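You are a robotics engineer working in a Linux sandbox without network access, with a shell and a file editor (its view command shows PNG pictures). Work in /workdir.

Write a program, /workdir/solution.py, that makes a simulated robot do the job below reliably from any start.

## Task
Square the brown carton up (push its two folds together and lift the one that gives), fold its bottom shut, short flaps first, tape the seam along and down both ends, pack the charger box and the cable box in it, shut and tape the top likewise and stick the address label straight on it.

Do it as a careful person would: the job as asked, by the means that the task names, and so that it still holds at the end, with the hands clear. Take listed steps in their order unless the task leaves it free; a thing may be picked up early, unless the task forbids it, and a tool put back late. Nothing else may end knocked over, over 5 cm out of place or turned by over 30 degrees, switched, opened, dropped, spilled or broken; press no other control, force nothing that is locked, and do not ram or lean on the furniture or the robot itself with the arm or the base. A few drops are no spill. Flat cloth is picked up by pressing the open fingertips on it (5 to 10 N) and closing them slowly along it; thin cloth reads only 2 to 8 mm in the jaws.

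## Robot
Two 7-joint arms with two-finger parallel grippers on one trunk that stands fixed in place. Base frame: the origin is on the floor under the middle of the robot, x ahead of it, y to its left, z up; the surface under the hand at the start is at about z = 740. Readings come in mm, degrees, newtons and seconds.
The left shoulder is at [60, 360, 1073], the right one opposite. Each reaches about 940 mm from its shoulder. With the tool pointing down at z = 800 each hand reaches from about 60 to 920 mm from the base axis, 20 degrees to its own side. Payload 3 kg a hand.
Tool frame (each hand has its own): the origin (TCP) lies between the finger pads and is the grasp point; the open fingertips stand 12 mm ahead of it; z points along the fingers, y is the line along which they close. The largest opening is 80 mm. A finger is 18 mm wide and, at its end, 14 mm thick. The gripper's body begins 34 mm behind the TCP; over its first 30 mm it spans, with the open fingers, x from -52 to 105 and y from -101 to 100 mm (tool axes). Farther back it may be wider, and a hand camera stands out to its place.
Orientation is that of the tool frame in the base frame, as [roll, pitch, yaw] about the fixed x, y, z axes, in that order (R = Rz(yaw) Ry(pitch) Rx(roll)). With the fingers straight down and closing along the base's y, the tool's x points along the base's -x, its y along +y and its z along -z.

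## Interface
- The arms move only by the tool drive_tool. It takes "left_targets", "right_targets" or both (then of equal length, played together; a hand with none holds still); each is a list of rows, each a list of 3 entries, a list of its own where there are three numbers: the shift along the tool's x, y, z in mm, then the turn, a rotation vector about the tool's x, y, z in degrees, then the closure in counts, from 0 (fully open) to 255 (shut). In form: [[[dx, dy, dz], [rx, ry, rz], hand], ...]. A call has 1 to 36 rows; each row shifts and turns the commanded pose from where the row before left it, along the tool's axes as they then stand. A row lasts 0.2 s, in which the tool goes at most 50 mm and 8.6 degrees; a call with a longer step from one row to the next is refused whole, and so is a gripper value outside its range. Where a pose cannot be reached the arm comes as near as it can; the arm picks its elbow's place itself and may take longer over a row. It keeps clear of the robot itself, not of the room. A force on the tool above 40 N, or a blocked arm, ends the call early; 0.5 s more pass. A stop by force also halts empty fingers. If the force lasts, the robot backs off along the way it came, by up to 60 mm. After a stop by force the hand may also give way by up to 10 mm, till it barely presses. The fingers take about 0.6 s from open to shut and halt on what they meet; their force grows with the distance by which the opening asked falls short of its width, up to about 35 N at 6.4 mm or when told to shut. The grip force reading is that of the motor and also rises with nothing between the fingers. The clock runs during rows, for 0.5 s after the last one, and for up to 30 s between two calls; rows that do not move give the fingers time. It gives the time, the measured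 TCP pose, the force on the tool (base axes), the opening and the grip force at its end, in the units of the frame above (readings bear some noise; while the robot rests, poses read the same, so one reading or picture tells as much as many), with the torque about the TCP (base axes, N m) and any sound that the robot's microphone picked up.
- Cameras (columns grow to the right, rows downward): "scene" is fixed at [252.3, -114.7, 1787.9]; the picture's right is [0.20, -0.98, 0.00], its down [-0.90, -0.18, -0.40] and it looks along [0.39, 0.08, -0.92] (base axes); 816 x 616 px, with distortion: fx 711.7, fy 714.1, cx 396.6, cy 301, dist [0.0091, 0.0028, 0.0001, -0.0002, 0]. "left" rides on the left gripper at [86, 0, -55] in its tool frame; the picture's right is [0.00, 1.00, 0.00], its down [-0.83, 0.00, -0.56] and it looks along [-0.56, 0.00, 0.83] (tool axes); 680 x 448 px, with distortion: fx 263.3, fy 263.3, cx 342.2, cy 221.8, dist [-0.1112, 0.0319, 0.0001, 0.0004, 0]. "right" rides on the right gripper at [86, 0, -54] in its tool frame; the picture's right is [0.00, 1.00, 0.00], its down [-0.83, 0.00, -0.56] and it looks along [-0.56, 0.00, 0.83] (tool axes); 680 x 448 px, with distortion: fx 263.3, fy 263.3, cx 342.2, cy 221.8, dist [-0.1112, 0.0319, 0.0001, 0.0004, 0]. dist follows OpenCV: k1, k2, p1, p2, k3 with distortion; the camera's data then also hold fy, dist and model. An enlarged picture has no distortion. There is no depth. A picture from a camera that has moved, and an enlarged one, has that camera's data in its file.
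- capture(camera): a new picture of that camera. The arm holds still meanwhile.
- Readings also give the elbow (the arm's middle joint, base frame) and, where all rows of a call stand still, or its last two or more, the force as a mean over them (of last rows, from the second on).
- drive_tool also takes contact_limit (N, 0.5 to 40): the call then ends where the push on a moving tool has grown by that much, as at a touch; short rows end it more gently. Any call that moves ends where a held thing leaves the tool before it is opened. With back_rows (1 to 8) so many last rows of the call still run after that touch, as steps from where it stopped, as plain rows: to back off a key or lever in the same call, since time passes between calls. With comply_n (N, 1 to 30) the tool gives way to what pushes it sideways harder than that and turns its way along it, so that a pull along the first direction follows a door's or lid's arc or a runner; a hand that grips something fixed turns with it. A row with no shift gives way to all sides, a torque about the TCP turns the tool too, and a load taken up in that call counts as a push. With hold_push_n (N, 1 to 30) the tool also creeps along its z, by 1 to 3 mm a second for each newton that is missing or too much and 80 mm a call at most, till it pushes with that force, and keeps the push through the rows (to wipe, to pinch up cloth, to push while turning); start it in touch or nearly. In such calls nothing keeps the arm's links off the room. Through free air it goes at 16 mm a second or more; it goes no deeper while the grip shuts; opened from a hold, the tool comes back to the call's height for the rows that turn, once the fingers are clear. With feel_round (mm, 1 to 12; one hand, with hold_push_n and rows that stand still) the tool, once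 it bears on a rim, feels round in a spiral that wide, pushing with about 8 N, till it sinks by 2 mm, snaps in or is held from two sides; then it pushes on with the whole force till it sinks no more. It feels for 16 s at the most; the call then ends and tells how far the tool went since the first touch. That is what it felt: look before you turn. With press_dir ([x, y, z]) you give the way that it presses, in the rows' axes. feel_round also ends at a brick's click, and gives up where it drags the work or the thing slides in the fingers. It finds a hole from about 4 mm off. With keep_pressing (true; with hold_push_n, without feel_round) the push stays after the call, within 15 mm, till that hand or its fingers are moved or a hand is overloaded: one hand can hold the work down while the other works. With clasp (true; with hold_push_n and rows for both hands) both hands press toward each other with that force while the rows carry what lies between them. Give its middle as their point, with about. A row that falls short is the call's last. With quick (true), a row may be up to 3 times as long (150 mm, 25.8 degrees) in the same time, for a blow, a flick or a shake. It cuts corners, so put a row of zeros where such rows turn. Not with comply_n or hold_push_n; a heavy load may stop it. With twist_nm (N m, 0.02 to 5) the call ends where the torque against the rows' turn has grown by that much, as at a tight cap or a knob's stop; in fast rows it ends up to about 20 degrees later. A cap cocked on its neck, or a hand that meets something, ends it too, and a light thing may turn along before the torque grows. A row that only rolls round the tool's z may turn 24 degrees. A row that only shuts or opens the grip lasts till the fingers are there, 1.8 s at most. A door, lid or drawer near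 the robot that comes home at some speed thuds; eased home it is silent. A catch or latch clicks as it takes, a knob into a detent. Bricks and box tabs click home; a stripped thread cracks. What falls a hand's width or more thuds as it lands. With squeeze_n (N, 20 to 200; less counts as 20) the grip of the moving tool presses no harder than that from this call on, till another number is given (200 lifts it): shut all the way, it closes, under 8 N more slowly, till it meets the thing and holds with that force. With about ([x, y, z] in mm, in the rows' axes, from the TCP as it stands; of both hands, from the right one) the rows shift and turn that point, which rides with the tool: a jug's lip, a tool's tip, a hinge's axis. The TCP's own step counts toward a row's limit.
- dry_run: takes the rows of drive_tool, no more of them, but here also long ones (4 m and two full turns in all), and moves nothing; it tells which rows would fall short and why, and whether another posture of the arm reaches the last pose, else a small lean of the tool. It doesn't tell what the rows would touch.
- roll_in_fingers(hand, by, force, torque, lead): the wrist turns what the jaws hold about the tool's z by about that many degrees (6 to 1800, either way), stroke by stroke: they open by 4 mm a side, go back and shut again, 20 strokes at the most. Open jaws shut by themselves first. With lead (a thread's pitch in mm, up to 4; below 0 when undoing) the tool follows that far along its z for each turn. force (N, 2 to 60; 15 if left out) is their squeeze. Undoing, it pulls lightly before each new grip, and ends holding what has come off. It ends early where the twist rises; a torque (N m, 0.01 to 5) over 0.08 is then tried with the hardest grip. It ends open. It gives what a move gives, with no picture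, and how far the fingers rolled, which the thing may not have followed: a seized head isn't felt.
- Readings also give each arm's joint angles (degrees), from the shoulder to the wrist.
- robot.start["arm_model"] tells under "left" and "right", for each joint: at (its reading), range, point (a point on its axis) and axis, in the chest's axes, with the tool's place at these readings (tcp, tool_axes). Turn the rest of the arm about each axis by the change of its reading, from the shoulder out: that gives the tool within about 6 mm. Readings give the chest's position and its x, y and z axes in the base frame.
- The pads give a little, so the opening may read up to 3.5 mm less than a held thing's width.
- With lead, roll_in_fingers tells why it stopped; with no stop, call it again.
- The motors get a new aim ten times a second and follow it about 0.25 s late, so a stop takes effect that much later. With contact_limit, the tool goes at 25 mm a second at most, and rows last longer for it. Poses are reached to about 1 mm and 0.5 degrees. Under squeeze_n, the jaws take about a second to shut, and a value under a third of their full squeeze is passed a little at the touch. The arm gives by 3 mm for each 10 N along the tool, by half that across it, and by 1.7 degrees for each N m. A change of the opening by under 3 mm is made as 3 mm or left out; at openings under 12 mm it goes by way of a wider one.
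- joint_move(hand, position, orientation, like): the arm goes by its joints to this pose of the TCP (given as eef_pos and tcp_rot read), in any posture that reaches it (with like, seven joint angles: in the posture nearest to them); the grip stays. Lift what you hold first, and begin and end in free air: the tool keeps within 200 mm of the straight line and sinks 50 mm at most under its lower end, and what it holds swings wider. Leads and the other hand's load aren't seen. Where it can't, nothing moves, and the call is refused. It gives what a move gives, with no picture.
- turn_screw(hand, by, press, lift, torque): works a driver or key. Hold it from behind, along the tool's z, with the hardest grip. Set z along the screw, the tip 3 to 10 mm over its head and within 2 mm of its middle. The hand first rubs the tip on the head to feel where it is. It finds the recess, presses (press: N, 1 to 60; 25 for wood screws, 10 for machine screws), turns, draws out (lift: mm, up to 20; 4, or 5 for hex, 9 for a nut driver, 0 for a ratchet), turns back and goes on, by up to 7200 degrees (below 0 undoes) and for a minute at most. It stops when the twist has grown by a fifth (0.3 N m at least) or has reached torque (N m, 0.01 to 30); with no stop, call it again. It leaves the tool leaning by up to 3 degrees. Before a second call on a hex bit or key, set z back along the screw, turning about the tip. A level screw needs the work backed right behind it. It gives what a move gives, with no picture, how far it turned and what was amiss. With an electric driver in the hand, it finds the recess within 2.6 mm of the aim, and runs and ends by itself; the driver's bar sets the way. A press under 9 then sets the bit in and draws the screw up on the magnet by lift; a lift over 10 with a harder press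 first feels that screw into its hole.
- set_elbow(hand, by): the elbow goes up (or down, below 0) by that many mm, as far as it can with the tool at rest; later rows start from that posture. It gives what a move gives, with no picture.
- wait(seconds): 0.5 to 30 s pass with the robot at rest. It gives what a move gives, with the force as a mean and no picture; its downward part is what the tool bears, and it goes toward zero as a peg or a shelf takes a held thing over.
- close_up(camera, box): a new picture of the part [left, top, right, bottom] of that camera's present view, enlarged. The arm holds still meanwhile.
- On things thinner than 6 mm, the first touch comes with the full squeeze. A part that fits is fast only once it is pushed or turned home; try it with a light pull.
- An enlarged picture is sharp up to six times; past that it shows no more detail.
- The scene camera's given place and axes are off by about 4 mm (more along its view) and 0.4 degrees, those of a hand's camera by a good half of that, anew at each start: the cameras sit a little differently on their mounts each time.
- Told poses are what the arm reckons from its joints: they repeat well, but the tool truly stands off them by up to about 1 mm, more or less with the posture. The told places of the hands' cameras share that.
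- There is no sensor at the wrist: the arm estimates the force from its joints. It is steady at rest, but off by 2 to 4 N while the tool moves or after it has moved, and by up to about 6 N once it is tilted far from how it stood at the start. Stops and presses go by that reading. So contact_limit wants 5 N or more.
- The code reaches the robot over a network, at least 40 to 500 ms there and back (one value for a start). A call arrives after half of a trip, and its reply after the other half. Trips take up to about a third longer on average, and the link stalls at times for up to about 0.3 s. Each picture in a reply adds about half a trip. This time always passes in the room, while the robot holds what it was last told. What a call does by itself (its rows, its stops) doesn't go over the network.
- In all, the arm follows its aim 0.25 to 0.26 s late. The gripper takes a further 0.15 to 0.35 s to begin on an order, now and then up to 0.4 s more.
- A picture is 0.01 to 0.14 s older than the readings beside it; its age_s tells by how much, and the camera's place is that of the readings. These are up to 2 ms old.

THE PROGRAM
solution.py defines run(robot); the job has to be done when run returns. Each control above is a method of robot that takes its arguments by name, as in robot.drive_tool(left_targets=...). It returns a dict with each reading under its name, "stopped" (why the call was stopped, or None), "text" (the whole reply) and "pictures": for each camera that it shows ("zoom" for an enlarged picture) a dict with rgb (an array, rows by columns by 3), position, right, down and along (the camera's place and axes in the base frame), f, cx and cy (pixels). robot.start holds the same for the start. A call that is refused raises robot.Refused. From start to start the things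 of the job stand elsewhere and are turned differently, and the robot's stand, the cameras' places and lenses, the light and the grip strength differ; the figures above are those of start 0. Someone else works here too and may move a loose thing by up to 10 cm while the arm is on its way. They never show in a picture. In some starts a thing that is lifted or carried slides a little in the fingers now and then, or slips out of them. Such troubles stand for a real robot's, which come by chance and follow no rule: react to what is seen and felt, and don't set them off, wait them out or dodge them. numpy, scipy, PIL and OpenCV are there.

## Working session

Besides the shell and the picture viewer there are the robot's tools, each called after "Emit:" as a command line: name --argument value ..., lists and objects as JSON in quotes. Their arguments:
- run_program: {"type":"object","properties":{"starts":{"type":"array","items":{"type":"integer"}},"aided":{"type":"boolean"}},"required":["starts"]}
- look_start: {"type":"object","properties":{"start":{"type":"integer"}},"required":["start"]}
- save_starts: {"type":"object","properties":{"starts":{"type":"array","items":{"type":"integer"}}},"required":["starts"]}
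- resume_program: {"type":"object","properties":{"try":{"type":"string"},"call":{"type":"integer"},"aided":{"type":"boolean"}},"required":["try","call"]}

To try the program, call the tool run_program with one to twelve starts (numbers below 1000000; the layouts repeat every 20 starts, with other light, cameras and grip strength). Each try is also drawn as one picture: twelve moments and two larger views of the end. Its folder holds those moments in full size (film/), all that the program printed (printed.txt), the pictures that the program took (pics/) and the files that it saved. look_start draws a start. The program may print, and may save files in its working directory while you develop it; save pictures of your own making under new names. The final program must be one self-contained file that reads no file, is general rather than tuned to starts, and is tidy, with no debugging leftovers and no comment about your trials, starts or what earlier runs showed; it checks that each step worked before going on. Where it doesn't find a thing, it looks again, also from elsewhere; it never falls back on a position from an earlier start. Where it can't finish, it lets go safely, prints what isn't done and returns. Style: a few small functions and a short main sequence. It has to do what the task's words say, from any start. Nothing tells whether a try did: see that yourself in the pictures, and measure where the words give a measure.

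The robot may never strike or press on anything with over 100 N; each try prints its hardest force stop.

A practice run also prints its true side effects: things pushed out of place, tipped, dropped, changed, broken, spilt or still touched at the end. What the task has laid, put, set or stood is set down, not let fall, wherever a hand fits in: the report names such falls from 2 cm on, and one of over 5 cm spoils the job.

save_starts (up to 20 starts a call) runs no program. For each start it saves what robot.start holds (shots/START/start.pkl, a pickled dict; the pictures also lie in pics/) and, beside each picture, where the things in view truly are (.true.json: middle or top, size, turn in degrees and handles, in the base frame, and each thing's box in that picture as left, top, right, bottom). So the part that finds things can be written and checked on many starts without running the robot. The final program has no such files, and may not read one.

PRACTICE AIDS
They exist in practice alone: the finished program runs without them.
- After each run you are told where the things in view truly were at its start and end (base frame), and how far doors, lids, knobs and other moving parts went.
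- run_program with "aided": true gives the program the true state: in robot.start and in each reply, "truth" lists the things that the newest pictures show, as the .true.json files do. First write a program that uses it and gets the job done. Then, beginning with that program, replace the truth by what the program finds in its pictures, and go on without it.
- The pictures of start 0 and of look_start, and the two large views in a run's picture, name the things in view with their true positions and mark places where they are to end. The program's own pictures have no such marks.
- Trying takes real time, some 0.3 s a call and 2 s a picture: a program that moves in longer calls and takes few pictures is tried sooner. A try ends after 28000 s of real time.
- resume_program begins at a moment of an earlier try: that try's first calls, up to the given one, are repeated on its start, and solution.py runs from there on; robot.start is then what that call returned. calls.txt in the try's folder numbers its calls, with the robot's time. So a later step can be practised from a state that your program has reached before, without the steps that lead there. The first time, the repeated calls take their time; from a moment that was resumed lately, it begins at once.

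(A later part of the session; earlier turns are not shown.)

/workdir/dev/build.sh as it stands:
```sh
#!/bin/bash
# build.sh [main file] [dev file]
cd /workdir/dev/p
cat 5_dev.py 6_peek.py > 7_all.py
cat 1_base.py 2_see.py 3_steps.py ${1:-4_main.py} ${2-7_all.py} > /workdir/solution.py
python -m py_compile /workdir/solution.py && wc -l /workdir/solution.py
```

```bash
cd /workdir/dev; ./build.sh 4_main.py ""; sed -n 1,335p p/3_steps.py
```

```text
1387 /workdir/solution.py


# ---------------------------------------------------------------- pressing and sliding

def bear_down(arms, hand, force, free=0.0):
    """Lowers a hand in small steps till it presses with about that force, and tells by how much."""
    depth = 0.0
    while arms.lift(hand) - free < force - 3:
        step = min(4, 0.28 * (force + free - arms.lift(hand)))
        depth += step
        if depth > 28:
            raise Hitch('there is nothing to press on')
        arms.move(rest=2, **{hand: shifted(arms.aim[hand], -step * Z)})
    return depth


def slide_under(arms, hand, gap, start, *path):
    """Presses the fingertips on a thing and takes it along over the table."""
    with suppress(OutOfReach):  # the arm reaches farther lower down
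        arms.fly(gap=gap, **{hand: shifted(start, 110 * Z)})
    arms.move(step=30, rest=1, **{hand: shifted(start, 45 * Z)})
    free = arms.lift(hand)
    arms.move(rest=1, **{hand: [shifted(start, height * Z) for height in (25, 12, 5, 0)]})
    depth = bear_down(arms, hand, 14, free)
    arms.move(step=15, turn=4, rest=1, **{hand: [shifted(pose, -depth * Z) for pose in path]})
    arms.move(**{hand: shifted(path[-1], 110 * Z)})


# ---------------------------------------------------------------- the two small boxes

def pick_box(arms, hand, name, box, offset, pitch, depth):
    """Takes a box `depth` under its top and `offset` along it, and lifts it. The camera is on its u side."""
    _, width, height = box_size(name, box)
    grasp = tool_pose(box.at(offset, 0, height - depth), box.u * sin(pitch) - Z * cos(pitch), box.u)
    arms.fly(gap=min(80, width + 24), **{hand: shifted(grasp, 100 * Z)})
    if arms.lower(hand, grasp, 50) > 2:
        raise Hitch(f'the fingers do not get round the {name} box')
    confirm(arms, [hand], name, box)
    arms.put_back[hand] = lambda: set_box_down(arms, hand, grasp)
    arms.jaws(hand, 0)
    if abs(arms.opening(hand) - width) > 6:
        raise Hitch(f'the {name} box is not in the jaws')
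    arms.move(step=25, **{hand: shifted(grasp, 90 * Z)})
    return grasp


def set_box_down(arms, hand, pose, above=90.0):
    arms.fly(**{hand: shifted(pose, above * Z)})
    if arms.lower(hand, pose, 30) > 25:
        raise Hitch('something is in the way of the box')
    arms.jaws(hand, arms.opening(hand) + 17)
    arms.move(step=30, **{hand: shifted(pose, above * Z)})


def lay_box_flat(arms, hand, name, box, spot):
    """Takes a box that stands on end, stands it aslant and lets it pivot in the jaws till it lies at the spot."""
    thickness, _, length = box_size(name, box)
    pick_box(arms, hand, name, box.facing(180), 0, -30, 16)
    edge = spot.at(length / 2)
    first, *path = [tool_pose(edge + spin(spot.v, -angle) @ (thickness / 2 * spot.u + (length - 16) * Z), -Z, spot.u)
                    for angle in range(30, 91, 4)]
    arms.fly(**{hand: shifted(first, 80 * Z)})
    arms.lower(hand, first)
    arms.move(rest=1, **{hand: path})
    arms.jaws(hand, 80)
    arms.move(step=30, **{hand: shifted(path[-1], 110 * Z)})


def grasp_room(box, offset, label):
    """How far the hand's body and camera would stay from the label feeder at this grasp."""
    points = [box.at(offset + side, across) for side in (-19, 19) for across in (-101, -60, 60, 101)]
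    points += [box.at(offset + 107), box.at(offset - 52)]
    local = np.array([[(p - label.at(14)) @ label.u, (p - label.at(14)) @ label.v] for p in points])
    return (np.abs(local) - [72, 60]).max(axis=1).min()


def pull_box(arms, hand, name, box, label):
    """Draws a box that cannot be taken where it lies toward the robot, along the side of the label feeder."""
    spot = max((Place(box.x, box.y, yaw) for yaw in range(90, 271, 15)),
               key=lambda place: min(grasp_room(place, 0, label), 25) - 5 * place.u[0])
    start = tool_pose(box.at(up=box_size(name, box)[2]), X * sin(10) - Z * cos(10), spot.u, (0, 0, 12))
    slide_under(arms, hand, 0, start, shifted(start, -80 * label.u))
    raise Hitch(f'the {name} box had to be drawn nearer first')


def park_box(arms, seen):
    """Moves a box that is still in the way to the left, to the spot that the other one leaves free."""
    for name in BOXES:
        seen[name] = look(arms, 'left', name, Place(520, 180, 0), farther=260) or seen[name]
    choices = [(name, other, spot) for name, other in itertools.permutations(BOXES) for spot in PARKING
               if not any(seen[name].facing(180).is_at(place, 15, 15) for place in PARKING)]
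    if not choices:
        return
    name, _, spot = max(choices, key=lambda choice: seen[choice[1]].distance(choice[2]))
    hand = 'left' if reach('left', seen[name].at()) < max(770, reach('right', seen[name].at())) else 'right'
    if hand == 'right':
        arms.fly(left=(HOME['left'] + 260 * Y, DOWN))
    box = seen[name] = locate(arms, hand, name, seen[name])
    grasps = [(box.turned(flip), offset) for flip in (0, 180) for offset in (0, -15, 15, -30, 30)]
    box, offset = max(grasps, key=lambda grasp: min(grasp_room(*grasp, seen['label']), 25)
                      - abs(grasp[1]) / 10 - 12 * grasp[0].u[0])
    if grasp_room(box, offset, seen['label']) < 0 or reach(hand, box.at(offset)) > 775:
        pull_box(arms, hand, name, box, seen['label'])
    if box.shape == ON_END:
        lay_box_flat(arms, hand, name, box, spot)
    else:
        grasp = pick_box(arms, hand, name, box, offset, 0, 6)
        set_box_down(arms, hand, tool_pose(spot.at(offset, 0, grasp[0][2] - TABLE), -Z, spot.u))
    arms.home('right')
    seen[name] = locate(arms, 'left', name, spot)
    if not seen[name].facing(180).is_at(spot, 15, 15):
        raise Hitch(f'the {name} box is not where it was set down')
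    arms.home('left')


def pack_box(arms, seen, name, on=None):
    """Lays a box crosswise in the carton, on its floor or on the other box.

    The hand's body stays above the rim, so a box that has to go deeper is held by one
    end, slanting, and is let go when its other end is down.
    """
    floor = TOP_UP - SHORT_HINGE + CARD / 2 + (box_size(on, seen[on])[2] if on else 0)
    carton = seen['carton'] = locate(arms, 'left', 'open', seen['carton'], TOP_UP)
    if snap(arms, 'left').has_inside(name, seen[name], carton, floor):
        return
    box = look(arms, 'left', name, seen[name])
    if not box or box.y - carton.y < 250:
        carton = slide_carton(arms, seen, TOP_UP, RIGHT_SIDING)
    box = seen[name] = locate(arms, 'left', name, box or seen[name]).facing(180)
    if grasp_room(box, -47, seen['label']) < 0:
        pull_box(arms, 'left', name, box, seen['label'])
    if box.shape == ON_END:
        spot = max(PARKING, key=seen['cable'].distance) if name == 'charger' else min(PARKING, key=box.distance)
        lay_box_flat(arms, 'left', name, box, spot)
        box = seen[name] = locate(arms, 'left', name, spot).facing(180)
    length, _, height = box_size(name, box)
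    level = max(floor + height + 2, TOP_UP + SHORT_HINGE - 33)
    lever = length / 2 + 22 if on else length - 10
    slant = next(a for a in range(60) if lever * sin(a) + (height + 2) * cos(a) >= level - floor - 0.01)
    grasp = pick_box(arms, 'left', name, box, length / 2 - lever, slant + 6, -1)
    arms.move(left=shifted(grasp, 240 * Z))
    set_box_down(arms, 'left', tool_pose(carton.at(0, -10, level), carton.v * sin(6) - Z * cos(6), carton.v), 200)
    if not snap(arms, 'left').has_inside(name, box, carton, floor):
        raise Hitch(f'the {name} box is not in the carton')


# ---------------------------------------------------------------- squaring and turning the carton

def close_in(arms, pairs, kind, carton, middle=0.0):
    """Brings both hands up to the carton by feel, and looks whether it is still there."""
    arms.both(pairs, step=10, contact_limit=12)
    confirm(arms, HANDS, kind, carton, middle)


def slide_path(place, goal, point, camera):
    """The poses of a hand that holds a thing from above, shifts it to the goal and turns it there.

    The hand's camera points `camera` degrees off the thing's long way, or the opposite way.
    """
    turn = np.clip(wrap(goal.yaw - place.yaw), -90, 90)
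    halfway = place.yaw + turn / 2
    camera = 255 + wrap(halfway + camera - 255, 180) - halfway
    parts = np.linspace(0, turn, 2 + int(abs(turn) / 8))
    places = [place] + [Place(goal.x, goal.y, place.yaw + part) for part in parts]
    return [tool_pose(spot.at(*point), -Z, heading(spot.yaw + camera)) for spot in places]


def drag(arms, carton, goal, top=7.0, camera=90):
    """Slides the carton over the table under the right hand's open fingertips."""
    slide_under(arms, 'right', 80, *slide_path(carton, goal, (0, 0, top + 12), camera))


def bring(arms, seen, name, kind, goal, slide):
    """Slides the flat carton or the tape gun till it lies at the goal."""
    for _ in range(7):
        place = seen[name] = locate(arms, 'right', kind, seen[name])
        if place.is_at(goal, 15, 6) and place.shape != ON_EDGE:
            return place
        slide(arms, place, goal)
        seen[name] = goal
    raise Hitch(f'the {name} does not follow the fingers')


def check_cameras(arms, seen):
    flat = bring(arms, seen, 'carton', 'flat', FLAT_STATION, drag)
    arms.home('right')
    calibrate(arms, 'left', flat)
    arms.home('left')
    calibrate(arms, 'right', flat)


def square_up(arms, seen):
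    """Pushes the two folds together and lifts the right one, far past square, so that it stays."""
    tube = seen['carton'].shape and locate(arms, 'right', 'tube', seen['carton'])
    if not tube or tube.shape[0] < 10:
        seen['carton'] = seen['carton'].shaped()
        flat = bring(arms, seen, 'carton', 'flat', FLAT_STATION, drag)
        tube = Place(*flat.at(-70)[:2], flat.yaw, 2)
    seen['carton'] = tube
    u, edge, first = tube.u, (-9, 0, 12), tube.shape[0]

    def opened(angle, off=0.0, up=0.0):
        """The right hand follows its fold; the left leans back from the rising wall and then gives way."""
        tilt = np.interp(angle, [25, 45], [2, 30])
        push = np.interp(angle, [8, 25, 45, 78, 100, 112], [11, 3, 4, 2, -38, -170]) - off
        rise = np.interp(angle, [20, 35, 82, 95, 112], [1.6, 3, 3, 40, 100]) + 18 * sin(tilt)
        left = tool_pose(tube.at(push - HALF_LENGTH, 0, rise + up), u * sin(tilt) - Z * cos(tilt), -u, edge)
        push = np.interp(angle, [8, 25, 45, 65, 80, 100, 125], [11, 6, 4, 3.5, 5, 5, 2]) - off
        return left, shifted(on_fold(angle, push), up * Z)

    def on_fold(angle, push):
        hinge = tube.at(HALF_LENGTH, 0, CARD + np.interp(angle, [2, 12], [0.8, 0]))
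        return tool_pose(hinge + (2 * HALF_WIDTH - push) * (u * cos(angle) + Z * sin(angle)), -Z, u, edge)

    left, right = opened(first, 23, 120)
    arms.fly(left=left, right=right, gap=50)
    close_in(arms, [opened(first, 23)], 'tube', tube)
    arms.both([opened(first)], step=3, rest=1)
    angles = np.interp(np.arange(1, 41), [0, 8, 16, 24, 32, 40], [2, 16, 45, 80, 110, 133])
    for part in np.split(angles, [24]):
        arms.both([opened(max(angle, first)) for angle in part])
    arms.robot.wait(seconds=8)
    arms.move(right=[on_fold(angle, np.interp(angle, [90, 120], [-4, 0])) for angle in np.linspace(130, 78, 14)])
    arms.both([(shifted(arms.aim['left'], 160 * Z), shifted(arms.aim['right'], 70 * u + 110 * Z))])
    arms.home('left')
    tube = seen['carton'] = locate(arms, 'right', 'tube', tube)
    if abs(tube.shape[0] - 90) > 15:
        raise Hitch('the carton does not stay square')


def tip_over(arms, seen, after, start, end, axis, half, outline, rolls, leans, skew=0.0):
    """Clasps the carton between the fingertips of both hands and turns it about `axis`, to stand at `after`.

    The clasp goes from `start` to above `end`. `outline` holds the carton's corners as seen
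    from the clasp; `rolls` and `leans` are the hands' first and last roll and lean.
    """
    def clasp(point, part, gap):
        turn = spin(axis, part * (rolls[1] - rolls[0]))
        lean = np.interp(part, [0, 1], leans)
        turn = turn @ spin(np.cross(axis, Z), skew)
        camera = turn @ spin(axis, rolls[0]) @ Z
        return [tool_pose(point + side * axis * (half + gap + 9 * abs(sin(lean))),
                          -side * turn @ axis * cos(lean) - camera * sin(lean), camera, (0, 0, 12))
                for side in (1, -1)]

    def carried(part, lift):
        point = start + (end - start) * part
        point[2] = TABLE + lift - min((spin(axis, part * (rolls[1] - rolls[0])) @ c)[2] for c in outline)
        return point

    left, right = clasp(start + 130 * Z, 0, 60)
    arms.fly(left=left, right=right, gap=50)
    close_in(arms, [clasp(start, 0, 40), clasp(start, 0, 12)], 'tube' if seen['carton'].shape else 'shut',
             seen['carton'], BOTTOM_UP)
    arms.both([clasp(start, 0, -6)], step=4, rest=1)
    turning = [clasp(carried(part, 8), part, -6) for part in np.linspace(0, 1, 1 + (rolls[1] - rolls[0]) // 5)]
    arms.both(turning[:-7])
    seen['carton'] = after  # from here on it would land that way up
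    arms.both(turning[-7:])
    arms.both([clasp(carried(1, -1), 1, -6)], step=4, rest=1)
    arms.both([clasp(carried(1, -1), 1, 12)], step=6)
    arms.both([clasp(carried(1, 50), 1, 30), clasp(carried(1, 170), 1, 80)])
    arms.home()


def stand_bottom_up(arms, seen):
    if len(seen['carton'].shape) == 1:
        tube = seen['carton'] = locate(arms, 'right', 'tube', seen['carton'])
        skew = 90 - tube.shape[0]
        grip = tube.at(97 * sin(skew) / cos(skew), -15, 100)
        outline = [tube.v * (along + 15) + Z * (up - 100) for along in (-122, 122) for up in (0, 143)]
        middle = FLAP_STATION.at() + CLEAR_OF_FEEDER
        middle += tube.u * ((grip - middle) @ tube.u)
        tip_over(arms, seen, Place(*middle[:2], tube.yaw + 180, 0, 0), grip, middle + 28 * tube.v,
                 -tube.u, HALF_LENGTH + CARD, outline, (-30, 60), (15, 5), skew)
    seen['carton'] = locate(arms, 'left', 'open', seen['carton'], BOTTOM_UP)


def turn_over(arms, seen):
    if not seen['carton'].shape:
        carton = slide_carton(arms, seen, BOTTOM_UP, TAPE_STATION)
        outline = [carton.u * along + Z * (up - 105) for along in (-103, 103) for up in (0, BOTTOM_UP + TOP_UP)]
        middle = carton.at() + CLEAR_OF_FEEDER
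        tip_over(arms, seen, Place(*middle[:2], carton.yaw, 0, 0), carton.at(up=105), middle,
                 carton.v, HALF_WIDTH + CARD, outline, (-180, 0), (-15, 15))
    seen['carton'] = locate(arms, 'left', 'open', seen['carton'], TOP_UP)


# ---------------------------------------------------------------- flaps

def on_flap(hinge, out, angle, radius, off=0.0):
    """A point `off` outside a flap's inner face; the flap's angle is 0 upright and 90 shut."""
    return hinge + radius * (Z * cos(angle) - out * sin(angle)) + off * (out * cos(angle) + Z * sin(angle))


def fingertip(point, out, tilt, edge):
    """The pose of a hand that leans outward by `tilt`, with an edge of its fingertips on `point`."""
    return tool_pose(point, -out * sin(tilt) - Z * cos(tilt), out * cos(tilt) - Z * sin(tilt), (edge, 0, 12))


def hinges(carton, middle, long):
    """For the left hand and the right: the middle of its flap's hinge, and the way out from there."""
    out, half, up = (carton.v, HALF_WIDTH, LONG_HINGE) if long else (carton.u, HALF_LENGTH, SHORT_HINGE)
    return [(carton.at(up=middle + up) + side * half * out, side * out) for side in (1, -1)]


def spread_flaps(arms, seen, middle, long):
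    """Bends two opposite flaps outward, so that they stay out of the way."""
    carton = seen['carton'] = locate(arms, 'left', 'open', seen['carton'], middle)
    far = -95 if long else -60

    def pair(angle, radius, tilt, off):
        return [fingertip(on_flap(hinge, out, angle, radius, off), out, tilt, 9)
                for hinge, out in hinges(carton, middle, long)]

    left, right = pair(0, 150, 35, 40)
    arms.fly(left=left, right=right, gap=0)
    close_in(arms, [pair(0, 100, 35, -15), pair(0, 50, 35, -22)], 'open', carton, middle)
    arms.both([pair(angle, 50, np.interp(angle, [-90, -20], [5, 35]), np.interp(angle, [-30, 0], [0, -15]))
               for angle in np.linspace(0, far, 9)[1:]] + [pair(far + 35, 60, 5, -5), pair(-30, 170, 5, 0)])
    arms.home()
    expected = carton.shaped(far / 2, 0) if long else carton.shaped(carton.shape[0], far / 2)
    carton = seen['carton'] = locate(arms, 'left', 'open', expected, middle)
    if carton.shape[0 if long else 1] > far / 4:
        raise Hitch('the flaps do not stay open')


def fold_short_flaps(arms, seen, middle):
    """Folds the short flaps in, far past shut, so that they stay shut."""
    carton = seen['carton'] = locate(arms, 'left', 'open', seen['carton'], middle)
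    if carton.distance(FLAP_STATION) > 70:
        carton = slide_carton(arms, seen, middle, FLAP_STATION)
    first = -80

    def pair(angle, lift=0.0):
```

```bash
cd /workdir/dev; sed -n 336,660p p/3_steps.py; python -m pyflakes /workdir/solution.py 2>&1 | head; grep -n "open(\|pickle\|truth\|log(" /workdir/solution.py
```

```text
        def point(hinge, out):
            if angle < 0:
                return on_flap(hinge, out, angle, FLAP, CARD) - 20 * Z
            return on_flap(hinge, out, angle, np.interp(angle, [80, 100], [50, 32]), CARD)
        return [fingertip(point(hinge, out) + lift * Z, out, np.interp(angle, [90, 140], [10, 0]),
                          np.interp(angle, [75, 85], [-9, 9])) for hinge, out in hinges(carton, middle, False)]

    left, right = pair(first, 90)
    arms.fly(left=left, right=right, gap=0)
    close_in(arms, [pair(first)], 'open', carton, middle)
    arms.both([pair(angle) for angle in np.r_[np.arange(first + 9, 165, 9.3), 168]], rest=13)
    arms.both([pair(150), pair(120), pair(90, 5), pair(30, 90)])
    arms.home()
    seen['carton'] = locate(arms, 'left', 'open', carton.shaped(carton.shape[0], 90), middle)
    if seen['carton'].shape[1] < 30:
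        raise Hitch('the short flaps do not stay shut')


def swing(arms, seen, middle, goal):
    """Pinches a spread long flap with the right hand and slides the carton round to `goal`."""
    carton = seen['carton'] = locate(arms, 'left', 'open', seen['carton'], middle)
    arms.home('left')
    hinge, out = hinges(carton, middle, True)[1]
    point = on_flap(hinge, out, carton.shape[0], 54, CARD / 2)
    up = on_flap(0, out, carton.shape[0], 1)
    grasp = tool_pose(point, -up, -carton.u)
    arms.fly(right=tool_pose(point + 120 * Z, -Z, -carton.u), gap=50)
    arms.move(right=[shifted(grasp, 30 * up + 8 * Z), grasp], step=10, contact_limit=12)
    confirm(arms, ['right'], 'open', carton, middle)
    arms.jaws('right', 0)
    if not 1 < arms.opening('right') < 7:
        raise Hitch('the flap is not in the jaws')
    turn = wrap(goal.yaw - carton.yaw)
    arms.move(rest=1, right=[(carton.at(up=1) + (goal.at() - carton.at()) * part
                              + spin(Z, turn * part) @ (point - carton.at()), spin(Z, turn * part) @ grasp[1])
                             for part in np.linspace(0, 1, 14)[1:]])
    arms.jaws('right', 50)
    point, axes = arms.aim['right']
    arms.move(right=(point - 30 * axes[:, 2] + 8 * Z, axes))
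    arms.fly(right=tool_pose(point + 120 * Z, -Z, axes[:, 0]))
    arms.home('right')
    seen['carton'] = locate(arms, 'left', 'open', Place(goal.x, goal.y, goal.yaw, *carton.shape), middle)
    if not seen['carton'].is_at(goal, 22, 8):
        raise Hitch('the carton did not follow the hand')


def on_top(carton, middle, along, across, up, side=1):
    """The pose of a fingertip on the shut flaps, the hand leaning far out to its side."""
    return fingertip(carton.at(along, across, middle + TOP_UP + up), side * carton.v, 55, 9)


def fold_long_flaps(arms, seen, middle):
    """Shuts the long flaps and leaves the left hand pressing on the seam."""
    carton = seen['carton']
    first = min(carton.shape[0], 20) - 12

    def pair(angle, gap=0.0, lift=0.0):
        poses = []
        for (hinge, out), last in zip(hinges(carton, middle, True), (48, 34)):
            hinge = hinge + HOLD * carton.u
            point = (on_flap(hinge, out, angle, FLAP, CARD) - 20 * Z if angle < 0 else
                     on_flap(hinge, out, angle, np.interp(angle, [0, 40, 90], [51, 49, last]), CARD))
            poses.append(fingertip(point + gap * out + lift * Z, out, np.interp(angle, [0, 80], [0, 55]),
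                                   np.interp(angle, [40, 65], [-9, 9])))
        return poses

    left, right = pair(first, 15, 100)
    arms.fly(left=left, right=right, gap=0)
    close_in(arms, [pair(first, 15)], 'open', carton, middle)
    arms.both([pair(angle) for angle in np.linspace(first, 92, 16)])
    seen['carton'] = carton.shaped(*FOLDED)
    arms.move(left=[on_top(carton, middle, HOLD, across, up) for across, up in ((22, 2), (-6, 2), (-6, -7))],
              right=on_top(carton, middle, HOLD, -36, -3, -1), step=8, rest=1)
    arms.move(right=[on_top(carton, middle, HOLD, -50, 20, -1), on_top(carton, middle, HOLD, -140, 130, -1)])
    bear_down(arms, 'left', 21)
    arms.home('right')


def hold_beside_seam(arms, seen, middle):
    """Leaves the left hand pressing on a carton that is taped in part: on the tape itself it would slip."""
    carton = seen['carton']
    arms.fly(left=on_top(carton, middle, HOLD, 55, 90), gap=0)
    arms.move(left=[on_top(carton, middle, HOLD, 38, up) for up in (20, 6)], step=10, contact_limit=12)
    arms.move(left=on_top(carton, middle, HOLD, 38, -5), rest=1)
    bear_down(arms, 'left', 21)


# ---------------------------------------------------------------- tape

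def gun_grasp(gun, up=0.0):
    return tool_pose(gun.at(*GUN_GRIP) + up * Z, -Z, -gun.u)


def gun_rising(angle):
    """The hand's pose as the gun stands up on its nose: held level, it would sag in the jaws."""
    nose, turn = GUN_STATION.at(*GUN_NOSE), spin(heading(GUN_STATION.yaw + 25), angle)
    point, axes = gun_grasp(GUN_STATION, 2)
    return nose + turn @ (point - nose), turn @ axes


def grip_gun(arms, gun, grasp, squeeze, width=22):
    with suppress(OutOfReach):
        arms.fly(right=shifted(grasp, 120 * Z), gap=min(width + 48, 80))
    if arms.lower('right', grasp, 60) > 2:
        raise Hitch('the fingers do not get round the tape gun')
    if gun.shape != ON_EDGE:
        confirm(arms, ['right'], 'gun', gun)
    arms.put_back['right'] = lambda: None
    arms.jaws('right', 0, squeeze_n=squeeze)
    if abs(arms.opening('right') - width) > 4 + width / 20:
        arms.jaws('right', 80)
        raise Hitch('the tape gun is not in the jaws')


def take_gun(arms, seen):
    """Grips the lying gun. Where it first lay is kept as its "gun rest" for as long as it is away from there."""
    gun = seen['gun'] = locate(arms, 'right', 'gun', seen['gun'])
    if gun.tipped():
        raise Hitch('the tape gun does not lie the right way up')
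    grip_gun(arms, gun, gun_grasp(gun), 30)
    if handle_angle(arms) < -30:
        arms.jaws('right', 70)
        raise Hitch('the end of the handle is not under the camera')
    seen['gun rest'] = seen.setdefault('first gun place', gun)
    arms.put_back['right'] = lambda: lower_gun(arms, seen)
    return gun


def raise_gun(arms, seen):
    """Takes the gun, stands it up and tells how far it has sagged in the jaws, in degrees."""
    gun = take_gun(arms, seen)
    level = handle_angle(arms)
    arms.move(right=[gun_grasp(gun, 2), gun_grasp(GUN_STATION, 2)], step=20, turn=5)
    seen['gun'] = GUN_STATION
    arms.move(right=[gun_rising(angle) for angle in range(5, 71, 5)] + [shifted(gun_rising(70), 35 * Z)], step=25)
    return handle_angle(arms) - level


def lower_gun(arms, seen):
    arms.move(right=shifted(gun_rising(70), 45 * Z), step=35, turn=6)
    arms.move(right=[shifted(gun_rising(70), 25 * Z), shifted(gun_rising(66), 8 * Z)]
              + [gun_rising(angle) for angle in range(60, -1, -5)], step=25)
    return_gun(arms, seen)


def return_gun(arms, seen):
    """Slides the held gun back to where it lay."""
    rest = seen['gun rest']
    arms.move(right=[gun_grasp(rest, 2), gun_grasp(rest)], step=20, turn=5)
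    arms.jaws('right', 70)
    arms.move(right=gun_grasp(rest, 150))
    confirm(arms, ['right'], 'gun', rest)
    seen['gun'] = seen.pop('gun rest')
    arms.home('right')


def slide_gun(arms, gun, goal):
    """Slides the gun by its handle, or by its roll where it stands on edge or the handle is too far off."""
    if gun.shape == ON_EDGE:
        return tip_gun(arms, gun, goal)
    if gun.at(-90)[0] > 690:
        return drag(arms, Place(*gun.at(38)[:2], 0), goal, 56, 0)
    start, *path = slide_path(gun, goal, (-90, GUN_GRIP[1] * (-1 if gun.tipped() else 1), GUN_GRIP[2]), 0)
    grip_gun(arms, gun, start, 30)
    arms.move(right=[shifted(pose, 2 * Z) for pose in path], step=20, turn=5)
    arms.jaws('right', 70)
    arms.move(right=shifted(path[-1], 150 * Z))


def tip_gun(arms, gun, goal):
    """Takes a gun that stands on edge by its roll, slides it to the goal and tips it on to its side."""
    pitch = np.interp(reach('right', gun.at()), [710, 740, 780, 840], [20, 0, 0, 20 * gun.u[0]])  # off the raised nose
    grasp = tool_pose(gun.at(-12, 0, 95), gun.u * sin(pitch) - Z * cos(pitch), gun.facing(180).u)
    try:
        grip_gun(arms, gun, grasp, 30, 53)
    except Hitch:  # it leans, or its nose is in the way: the hand bears on it lightly and draws it over
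        way = goal.at() - gun.at(0, 80)
        arms.move(right=shifted(arms.aim['right'], 120 * way / np.linalg.norm(way)), step=6, hold_push_n=8)
        arms.aim['right'] = arms.pose('right')
        raise
    point, axes = shifted(grasp, goal.at() - gun.at() + 25 * gun.v)
    edge = goal.at()
    arms.move(right=[shifted(grasp, 2 * Z), (point + 2 * Z, axes)], step=20)
    arms.move(right=[(edge + spin(gun.u, angle) @ (point - edge), spin(gun.u, angle) @ axes)
                     for angle in range(0, 56, 5)])
    arms.jaws('right', 80)
    point, axes = arms.aim['right']
    arms.move(right=[(point - 35 * axes[:, 2], axes), (point - 50 * axes[:, 2] + 120 * Z, axes)], step=15)
    arms.home('right')


def flip_gun(arms, gun):
    """Lifts the upside-down gun lightly by the end of its handle, so that it swings nose down, and lays it over."""
    length = 278.0
    nose = gun.at(length - 128, -GUN_GRIP[1], 0)

    def swung(angle, pull, lean, way):
        """The hand's pose when the gun stands on its nose at that angle, with the camera toward the nose or away."""
        point = nose + gun.u * (pull - length * cos(angle)) + Z * (length * sin(angle) + GUN_GRIP[2] * cos(angle))
        return tool_pose(point, gun.u * sin(lean) - Z * cos(lean), way * gun.u)

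    grip_gun(arms, gun, swung(0, 0, 0, 1), 20)
    arms.move(right=[swung(angle, -angle / 2, 0, 1) for angle in range(5, 76, 5)], step=25)
    arms.move(right=shifted(swung(90, -100, 0, 1), 30 * Z), step=20)
    arms.fly(right=shifted(swung(90, -60, 0, -1), 30 * Z))
    arms.move(right=shifted(swung(90, -60, 50, -1), 30 * Z), turn=5)
    arms.move(right=[swung(angle, np.interp(angle, [0, 60, 85], [-30, 10, -10]), angle * 50 / 85, -1)
                     for angle in range(85, -1, -5)], step=20, rest=1)
    arms.jaws('right', 70)
    arms.move(right=shifted(arms.aim['right'], 150 * Z))


def recover_gun(arms, seen, middle):
    """Gets a gun that has slipped out of the hand back to where it lay, the right way up."""
    gun = look(arms, 'right', 'gun', Place(620, -280, 0), farther=200)
    if not gun or gun.distance(seen['carton']) < 290:
        slide_carton(arms, seen, middle, LEFT_SIDING)
        arms.home('left')
    seen['gun'] = gun or GUN_STATION
    gun = bring(arms, seen, 'gun', 'gun', GUN_STATION, slide_gun)
    if gun.tipped():
        flip_gun(arms, gun)
    take_gun(arms, seen)
    return_gun(arms, seen)


def slide_carton(arms, seen, middle, goal):
    """Moves the carton to the goal, by an open flap or by its shut or half shut ones."""
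    for _ in range(4):
        shape = seen['carton'].shape
        carton = locate(arms, 'left', 'open' if shape else 'shut', seen['carton'], middle)
        carton = seen['carton'] = carton.shaped(*shape) if shape == FOLDED else carton
        if carton.is_at(goal, 27, 10):
            return carton
        if carton.gapes():
            swing(arms, seen, middle, goal)
            continue
        arms.home('left')
        drag(arms, carton, goal, middle + TOP_UP, 0)
        arms.home('right')
        seen['carton'] = goal.shaped(*carton.shape)
    raise Hitch('the carton does not follow the fingers')


def roller_pose(carton, top, along, down, face, tilt, gap=0.0, wind=0.0):
    """The hand's pose that sets the gun's roller `gap` off the carton.

    `face` is the angle of the surface's normal: 0 on the far wall, 90 on top, 180 on the
    near wall. `tilt` is the angle from the way of travel along the top up to the gun's handle.
    Turning the hand on by `wind` pries the jaws apart, which presses the roller on like a spring.
    """
    normal = carton.u * cos(face) + Z * sin(face)
    roller = carton.at(along, 0, top - down) + normal * (ROLLER_RADIUS + gap)
    point, axes = tool_pose(roller, carton.v, Z * sin(tilt) - carton.u * cos(tilt), ROLLER)
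    return point, spin(carton.v, wind) @ axes


def lay_tape(arms, carton, middle, sag):
    """Rolls one strip up the far wall, along the seam and down the near wall, and cuts it."""
    top, end = middle + TOP_UP - 0.5, HALF_LENGTH + CARD
    far, upright, near, low = 114, 92, 33, top - 45
    track = Place(*carton.at(0, ROLLER[0] * sin(sag))[:2], carton.yaw)
    slid = 0.0  # how far the gun has slid out of the jaws

    def roll(*spots, step=10, aside=itertools.repeat(0)):
        poses = [roller_pose(track, top, *spot) for spot in spots]
        arms.move(right=[shifted(pose, slid * pose[1][:, 0] - off * track.v) for pose, off in zip(poses, aside)],
                  step=step, turn=6, rest=2)

    def hold(force, *spots):
        arms.move(left=[shifted(arms.aim['left'], 22 * Z)] + [on_top(carton, middle, *spot) for spot in spots],
                  step=15, rest=1)
        bear_down(arms, 'left', force)

    arms.heard = ''
    roll((30, low, 0, 40), (30, low, 0, far), (end, 48, 0, far, 22), (end, 48, 0, far, 22),
         step=40, aside=(330, 300, 140, 0))
    wind = np.interp(arms.reply['right_grip_force'], [21, 29], [18, 12])  # weak jaws are a softer spring
    roll((end, 48, 0, far, -2), (end, 48, 0, far, -2, wind), (end, 14, 0, far, -2, wind), step=6)
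    if 'rip' not in arms.heard:
        raise Hitch('the tape does not stick')
    roll((end, 14, 0, far, 0), (end, 10, 0, far, 8), (end, 0, 45, 108, 17), (end - 15, 0, 90, upright, 21))
    free = arms.lift('right')
    roll((end - 15, 0, 90, upright, 12), step=4)
    gap = 12 - bear_down(arms, 'right', 13, free)
    slid = max(arms.pose('right')[0][2] - roller_pose(track, top, 0, 0, 90, upright, 1)[0][2], 0)
    gap -= slid
    roll((HOLD + 103, 0, 90, upright, gap))
    hold(16, (HOLD, 50, 15), (-10, 54, 12), (-10, 54, -6))
    gap -= bear_down(arms, 'right', 13, free)
    roll((8 - end, 0, 90, upright, gap))
    roll(*[(8 - end, 0, 90, tilt, gap + 2) for tilt in np.linspace(upright, near, 11)])
    hold(23, (40, -4, 12), (40, -4, -7))
    roll((-end, 0, 100, near, 8), (-end, 0, 135, near, 16), (-end, 28, 180, near, 15))
    roll((-end, 28, 180, near, -2), (-end, 28, 180, near, -2, -wind), (-end, 57, 180, near, -2, -wind), step=6)
    roll((-end, 57, 180, 55, -2, -wind), (-end, 57, 180, 55, 0))
    roll((-end, 57, 180, 55, 20), (-end, 15, 180, 82, 26), (30, low, 0, 70), step=40, aside=(0, 125, 300))
    arms.move(left=[on_top(carton, middle, 40, -4, 25), on_top(carton, middle, 40, 160, 150)])


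def shut_and_tape(arms, seen, middle):
    """Shuts the long flaps and tapes them while the left hand holds them down, then looks at the tape."""
    if 'gun rest' in seen:
        recover_gun(arms, seen, middle)
    carton = slide_carton(arms, seen, middle, TAPE_STATION)
    gaps = 20 if carton.gapes() else tape_gaps(arms, carton, middle)
    if gaps:
        (fold_long_flaps if gaps > 6 else hold_beside_seam)(arms, seen, middle)
        seen['carton'] = carton.shaped(*FOLDED)
        sag = raise_gun(arms, seen)
        if abs(sag) > 9:
            raise Hitch('the tape gun has slipped in the jaws')
        bear_down(arms, 'left', 21)
        lay_tape(arms, carton, middle, max(sag, 0))
        lower_gun(arms, seen)
        carton = locate(arms, 'left', 'shut', carton.shaped(), middle)
        if tape_gaps(arms, carton, middle):
            raise Hitch('the tape does not cover the seam and both ends')
    seen['carton'] = carton.shaped()
    arms.home('left')


# ---------------------------------------------------------------- label

def pick_label(arms, seen):
python3.13: No module named pyflakes
362:        r, g, b = cv2.split(np.log(cv2.GaussianBlur(rgb.astype(np.float32), (0, 0), 0.7) + 4))
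```

```bash
cd /workdir/dev; ./build.sh 4_main.py ""; cp /workdir/solution.py final_082.py; cp -r p p_bak_082; tail -12 /workdir/solution.py
```

```text
1387 /workdir/solution.py
    ('turning it for the tape again', swing, TOP_UP, TAPE_STATION),
    ('shutting and taping the top', shut_and_tape, TOP_UP),
    ('sticking the label on', stick_label)]


def run(robot):
    arms, seen = Arms(robot), {}
    for number, (_, step, *details) in enumerate(JOB):
        if not attempt(arms, step, seen, *details):
            print('Not done: ' + ', '.join(name for name, *_ in JOB[number:]) + '.')
            return
    print('The carton is packed, taped and labelled.')
```

Emit:
run_program --starts '[461,462,463,464,465,466,467,468,469,470,471,472]'

```text
start 461: the program ran to its end; ended at 1023 s after 424 calls; force stops 0; side effects: none; picture: runs/082_start461/film.png
truly, at the start (base frame, mm): brown carton middle [629.0, -120.0, 742.0], turned -107.0 degrees; charger box middle [653.0, 102.0, 758.0], turned -41.0 degrees; brown carton inside top [586.0, -107.0, 813.0], turned -107.0 degrees; cable box middle [709.0, 241.0, 753.0], turned -124.0 degrees; address label middle [876.0, 153.0, 815.0], turned -79.0 degrees; brown carton back wall middle [589.0, -254.0, 751.0], turned to 178.0 degrees (shut 90.0, open 0.0); brown carton back top flap middle [671.0, -279.0, 751.0], turned to 0.0 degrees (shut 90.0, open 0.0); brown carton right wall middle [580.0, -283.0, 744.0], turned to 2.0 degrees (shut 90.0, open 0.0); brown carton right top flap middle [659.0, -307.0, 744.0], turned to -0.0 degrees (shut 90.0, open 0.0); brown carton back bottom flap middle [506.0, -229.0, 751.0], turned to 0.0 degrees (shut 90.0, open 0.0); brown carton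 front top flap middle [711.0, -145.0, 742.0], turned to 0.0 degrees (shut 90.0, open 0.0); brown carton right bottom flap middle [501.0, -259.0, 744.0], turned to -0.0 degrees (shut 90.0, open 0.0); brown carton left wall middle [637.0, -91.0, 748.0], turned to 2.0 degrees (shut 90.0, open 0.0); brown carton left top flap middle [716.0, -115.0, 748.0], turned to 0.0 degrees (shut 90.0, open 0.0); brown carton front bottom flap middle [546.0, -95.0, 742.0], turned to 0.0 degrees (shut 90.0, open 0.0); brown carton left bottom flap middle [558.0, -68.0, 748.0], turned to 0.0 degrees (shut 90.0, open 0.0)
truly, at the end (base frame, mm): brown carton middle [502.0, -59.0, 792.0], turned -5.0 degrees; address label middle [511.0, -112.0, 845.0], turned -95.0 degrees; brown carton back top flap middle [496.0, -167.0, 843.0], turned to 90.2 degrees (shut 90.0, open 0.0); brown carton back wall middle [492.0, -202.0, 792.0], turned to 91.4 degrees (shut 90.0, open 0.0); brown carton left top flap middle [431.0, -124.0, 839.0], turned to 90.0 degrees (shut 90.0, open 0.0); brown carton right top flap middle [563.0, -137.0, 839.0], turned to 90.0 degrees (shut 90.0, open 0.0); brown carton front top flap middle [499.0, -95.0, 843.0], turned to 90.3 degrees (shut 90.0, open 0.0); brown carton left wall middle [396.0, -122.0, 792.0], turned to 88.6 degrees (shut 90.0, open 0.0); red tape gun middle [652.0, -481.0, 769.0], turned 8.0 degrees; brown carton right wall middle [599.0, -140.0, 792.0], turned to 88.6 degrees (shut 90.0, open 0.0)
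truly, parts that move: brown carton back wall turns from 90 (shut) to 0 (open) degrees: 178 at the start, 45 to 178 on the way, 91.4 at the end; brown carton back top flap turns from 90 (shut) to 0 (open) degrees: 0 at the start, -56.1 to 90.6 on the way, 90.2 at the end; brown carton right wall turns from 90 (shut) to 0 (open) degrees: 2 at the start, 2 to 135 on the way, 88.6 at the end; brown carton right top flap turns from 90 (shut) to 0 (open) degrees: -0 at the start, -24.9 to 152.3 on the way, 90 at the end; brown carton back bottom flap turns from 90 (shut) to 0 (open) degrees: 0 at the start, -57.7 to 90.7 on the way, 90 at the end; brown carton front top flap turns from 90 (shut) to 0 (open) degrees: 0 at the start, -58.1 to 90.4 on the way, 90.3 at the end; brown carton right bottom flap turns from 90 (shut) to 0 (open) degrees: -0 at the start, -0 to 155.2 on the way, 89.7 at the end; brown carton left wall turns from 90 (shut) to 0 (open) degrees: 2 at the start, 2 to 135 on the way, 88.6 at the end
The carton is packed, taped and labelled.

start 462: the program ran to its end; ended at 1086 s after 428 calls; force stops 0; side effects: none; picture: runs/082_start462/film.png
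truly, at the start (base frame, mm): brown carton middle [507.0, -219.0, 742.0], turned -149.0 degrees; charger box middle [693.0, -116.0, 758.0], turned -159.0 degrees; brown carton inside top [484.0, -181.0, 813.0], turned -149.0 degrees; cable box middle [649.0, 62.0, 753.0], turned 147.0 degrees; address label middle [775.0, 77.0, 815.0], turned -97.0 degrees; brown carton back top flap middle [432.0, -366.0, 751.0], turned to 0.0 degrees (shut 90.0, open 0.0); brown carton front top flap middle [552.0, -293.0, 742.0], turned to 0.0 degrees (shut 90.0, open 0.0); brown carton left top flap middle [576.0, -274.0, 748.0], turned to 0.0 degrees (shut 90.0, open 0.0); brown carton back wall middle [388.0, -292.0, 751.0], turned to 178.0 degrees (shut 90.0, open 0.0); brown carton left wall middle [533.0, -204.0, 748.0], turned to 2.0 degrees (shut 90.0, open 0.0); label feeder middle [801.0, 74.0, 777.0], turned -97.0 degrees; brown carton back bottom flap middle [343.0, -218.0, 751.0], turned to 0.0 degrees (shut 90.0, open 0.0); brown carton left bottom flap middle [490.0, -133.0, 748.0], turned to 0.0 degrees (shut 90.0, open 0.0); brown carton front bottom flap middle [462.0, -146.0, 742.0], turned to 0.0 degrees (shut 90.0, open 0.0); brown carton right bottom flap middle [319.0, -237.0, 744.0], turned to -0.0 degrees (shut 90.0, open 0.0); red tape gun middle [667.0, -616.0, 769.0], turned 21.0 degrees
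truly, at the end (base frame, mm): brown carton middle [489.0, -58.0, 792.0], turned -1.0 degrees; address label middle [504.0, -108.0, 845.0], turned -91.0 degrees; brown carton back top flap middle [491.0, -166.0, 843.0], turned to 90.2 degrees (shut 90.0, open 0.0); brown carton back wall middle [490.0, -201.0, 792.0], turned to 91.6 degrees (shut 90.0, open 0.0); brown carton left top flap middle [423.0, -127.0, 838.0], turned to 91.6 degrees (shut 90.0, open 0.0); brown carton right top flap middle [556.0, -132.0, 839.0], turned to 90.0 degrees (shut 90.0, open 0.0); brown carton front top flap middle [488.0, -93.0, 843.0], turned to 90.3 degrees (shut 90.0, open 0.0); brown carton left wall middle [388.0, -128.0, 792.0], turned to 88.4 degrees (shut 90.0, open 0.0); brown carton right wall middle [591.0, -132.0, 792.0], turned to 88.4 degrees (shut 90.0, open 0.0)
truly, parts that move: brown carton back top flap turns from 90 (shut) to 0 (open) degrees: 0 at the start, -54.2 to 90.6 on the way, 90.2 at the end; brown carton front top flap turns from 90 (shut) to 0 (open) degrees: 0 at the start, -60.7 to 90.4 on the way, 90.3 at the end; brown carton left top flap turns from 90 (shut) to 0 (open) degrees: 0 at the start, -24.5 to 158.4 on the way, 91.6 at the end; brown carton back wall turns from 90 (shut) to 0 (open) degrees: 178 at the start, 45 to 178 on the way, 91.6 at the end; brown carton left wall turns from 90 (shut) to 0 (open) degrees: 2 at the start, 2 to 135 on the way, 88.4 at the end; brown carton back bottom flap turns from 90 (shut) to 0 (open) degrees: 0 at the start, -57.3 to 90.7 on the way, 90 at the end; brown carton left bottom flap turns from 90 (shut) to 0 (open) degrees: 0 at the start, 0 to 154.3 on the way, 89.7 at the end; brown carton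 front bottom flap turns from 90 (shut) to 0 (open) degrees: 0 at the start, -65.6 to 90.4 on the way, 90 at the end
The carton is packed, taped and labelled.

start 463: the program ran to its end; ended at 1078 s after 425 calls; force stops 0; side effects: none; picture: runs/082_start463/film.png
truly, at the start (base frame, mm): brown carton middle [657.0, -208.0, 742.0], turned -108.0 degrees; charger box middle [616.0, 23.0, 758.0], turned 47.0 degrees; brown carton inside top [615.0, -194.0, 813.0], turned -108.0 degrees; cable box middle [456.0, 166.0, 753.0], turned 154.0 degrees; address label middle [795.0, 63.0, 815.0], turned -104.0 degrees; brown carton back bottom flap middle [531.0, -314.0, 751.0], turned to 0.0 degrees (shut 90.0, open 0.0); brown carton back wall middle [613.0, -341.0, 751.0], turned to 178.0 degrees (shut 90.0, open 0.0); brown carton back top flap middle [695.0, -368.0, 751.0], turned to 0.0 degrees (shut 90.0, open 0.0); brown carton front bottom flap middle [575.0, -181.0, 742.0], turned to 0.0 degrees (shut 90.0, open 0.0); brown carton left bottom flap middle [588.0, -154.0, 748.0], turned to 0.0 degrees (shut 90.0, open 0.0); brown carton left wall middle [666.0, -180.0, 748.0], turned to 2.0 degrees (shut 90.0, open 0.0); brown carton front top flap middle [739.0, -235.0, 742.0], turned to 0.0 degrees (shut 90.0, open 0.0); brown carton left top flap middle [745.0, -206.0, 748.0], turned to 0.0 degrees (shut 90.0, open 0.0); red tape gun middle [582.0, -626.0, 769.0], turned -7.0 degrees; leaflet middle [893.0, -335.0, 873.0], turned -99.0 degrees; label feeder middle [820.0, 56.0, 777.0], turned -104.0 degrees
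truly, at the end (base frame, mm): brown carton middle [491.0, -58.0, 792.0], turned -1.0 degrees; address label middle [490.0, -109.0, 845.0], turned -92.0 degrees; brown carton back top flap middle [491.0, -166.0, 843.0], turned to 90.3 degrees (shut 90.0, open 0.0); brown carton back wall middle [490.0, -201.0, 792.0], turned to 91.0 degrees (shut 90.0, open 0.0); brown carton left top flap middle [425.0, -127.0, 838.0], turned to 91.3 degrees (shut 90.0, open 0.0); brown carton right top flap middle [557.0, -131.0, 839.0], turned to 90.8 degrees (shut 90.0, open 0.0); brown carton front top flap middle [491.0, -93.0, 843.0], turned to 90.4 degrees (shut 90.0, open 0.0); brown carton left wall middle [389.0, -127.0, 792.0], turned to 89.0 degrees (shut 90.0, open 0.0); brown carton right wall middle [593.0, -132.0, 792.0], turned to 89.0 degrees (shut 90.0, open 0.0)
truly, parts that move: brown carton back bottom flap turns from 90 (shut) to 0 (open) degrees: 0 at the start, -61.4 to 90.9 on the way, 90 at the end; brown carton back wall turns from 90 (shut) to 0 (open) degrees: 178 at the start, 45 to 178 on the way, 91 at the end; brown carton back top flap turns from 90 (shut) to 0 (open) degrees: 0 at the start, -54.1 to 90.8 on the way, 90.3 at the end; brown carton front bottom flap turns from 90 (shut) to 0 (open) degrees: 0 at the start, -59.4 to 90.6 on the way, 90 at the end; brown carton left bottom flap turns from 90 (shut) to 0 (open) degrees: 0 at the start, 0 to 152.9 on the way, 89.7 at the end; brown carton left wall turns from 90 (shut) to 0 (open) degrees: 2 at the start, 2 to 135 on the way, 89 at the end; brown carton front top flap turns from 90 (shut) to 0 (open) degrees: 0 at the start, -58.2 to 90.6 on the way, 90.4 at the end; brown carton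 left top flap turns from 90 (shut) to 0 (open) degrees: 0 at the start, -25.9 to 154.7 on the way, 91.3 at the end
The carton is packed, taped and labelled.

start 464: the program ran to its end; ended at 769 s after 295 calls; force stops 0; side effects: none; picture: runs/082_start464/film.png
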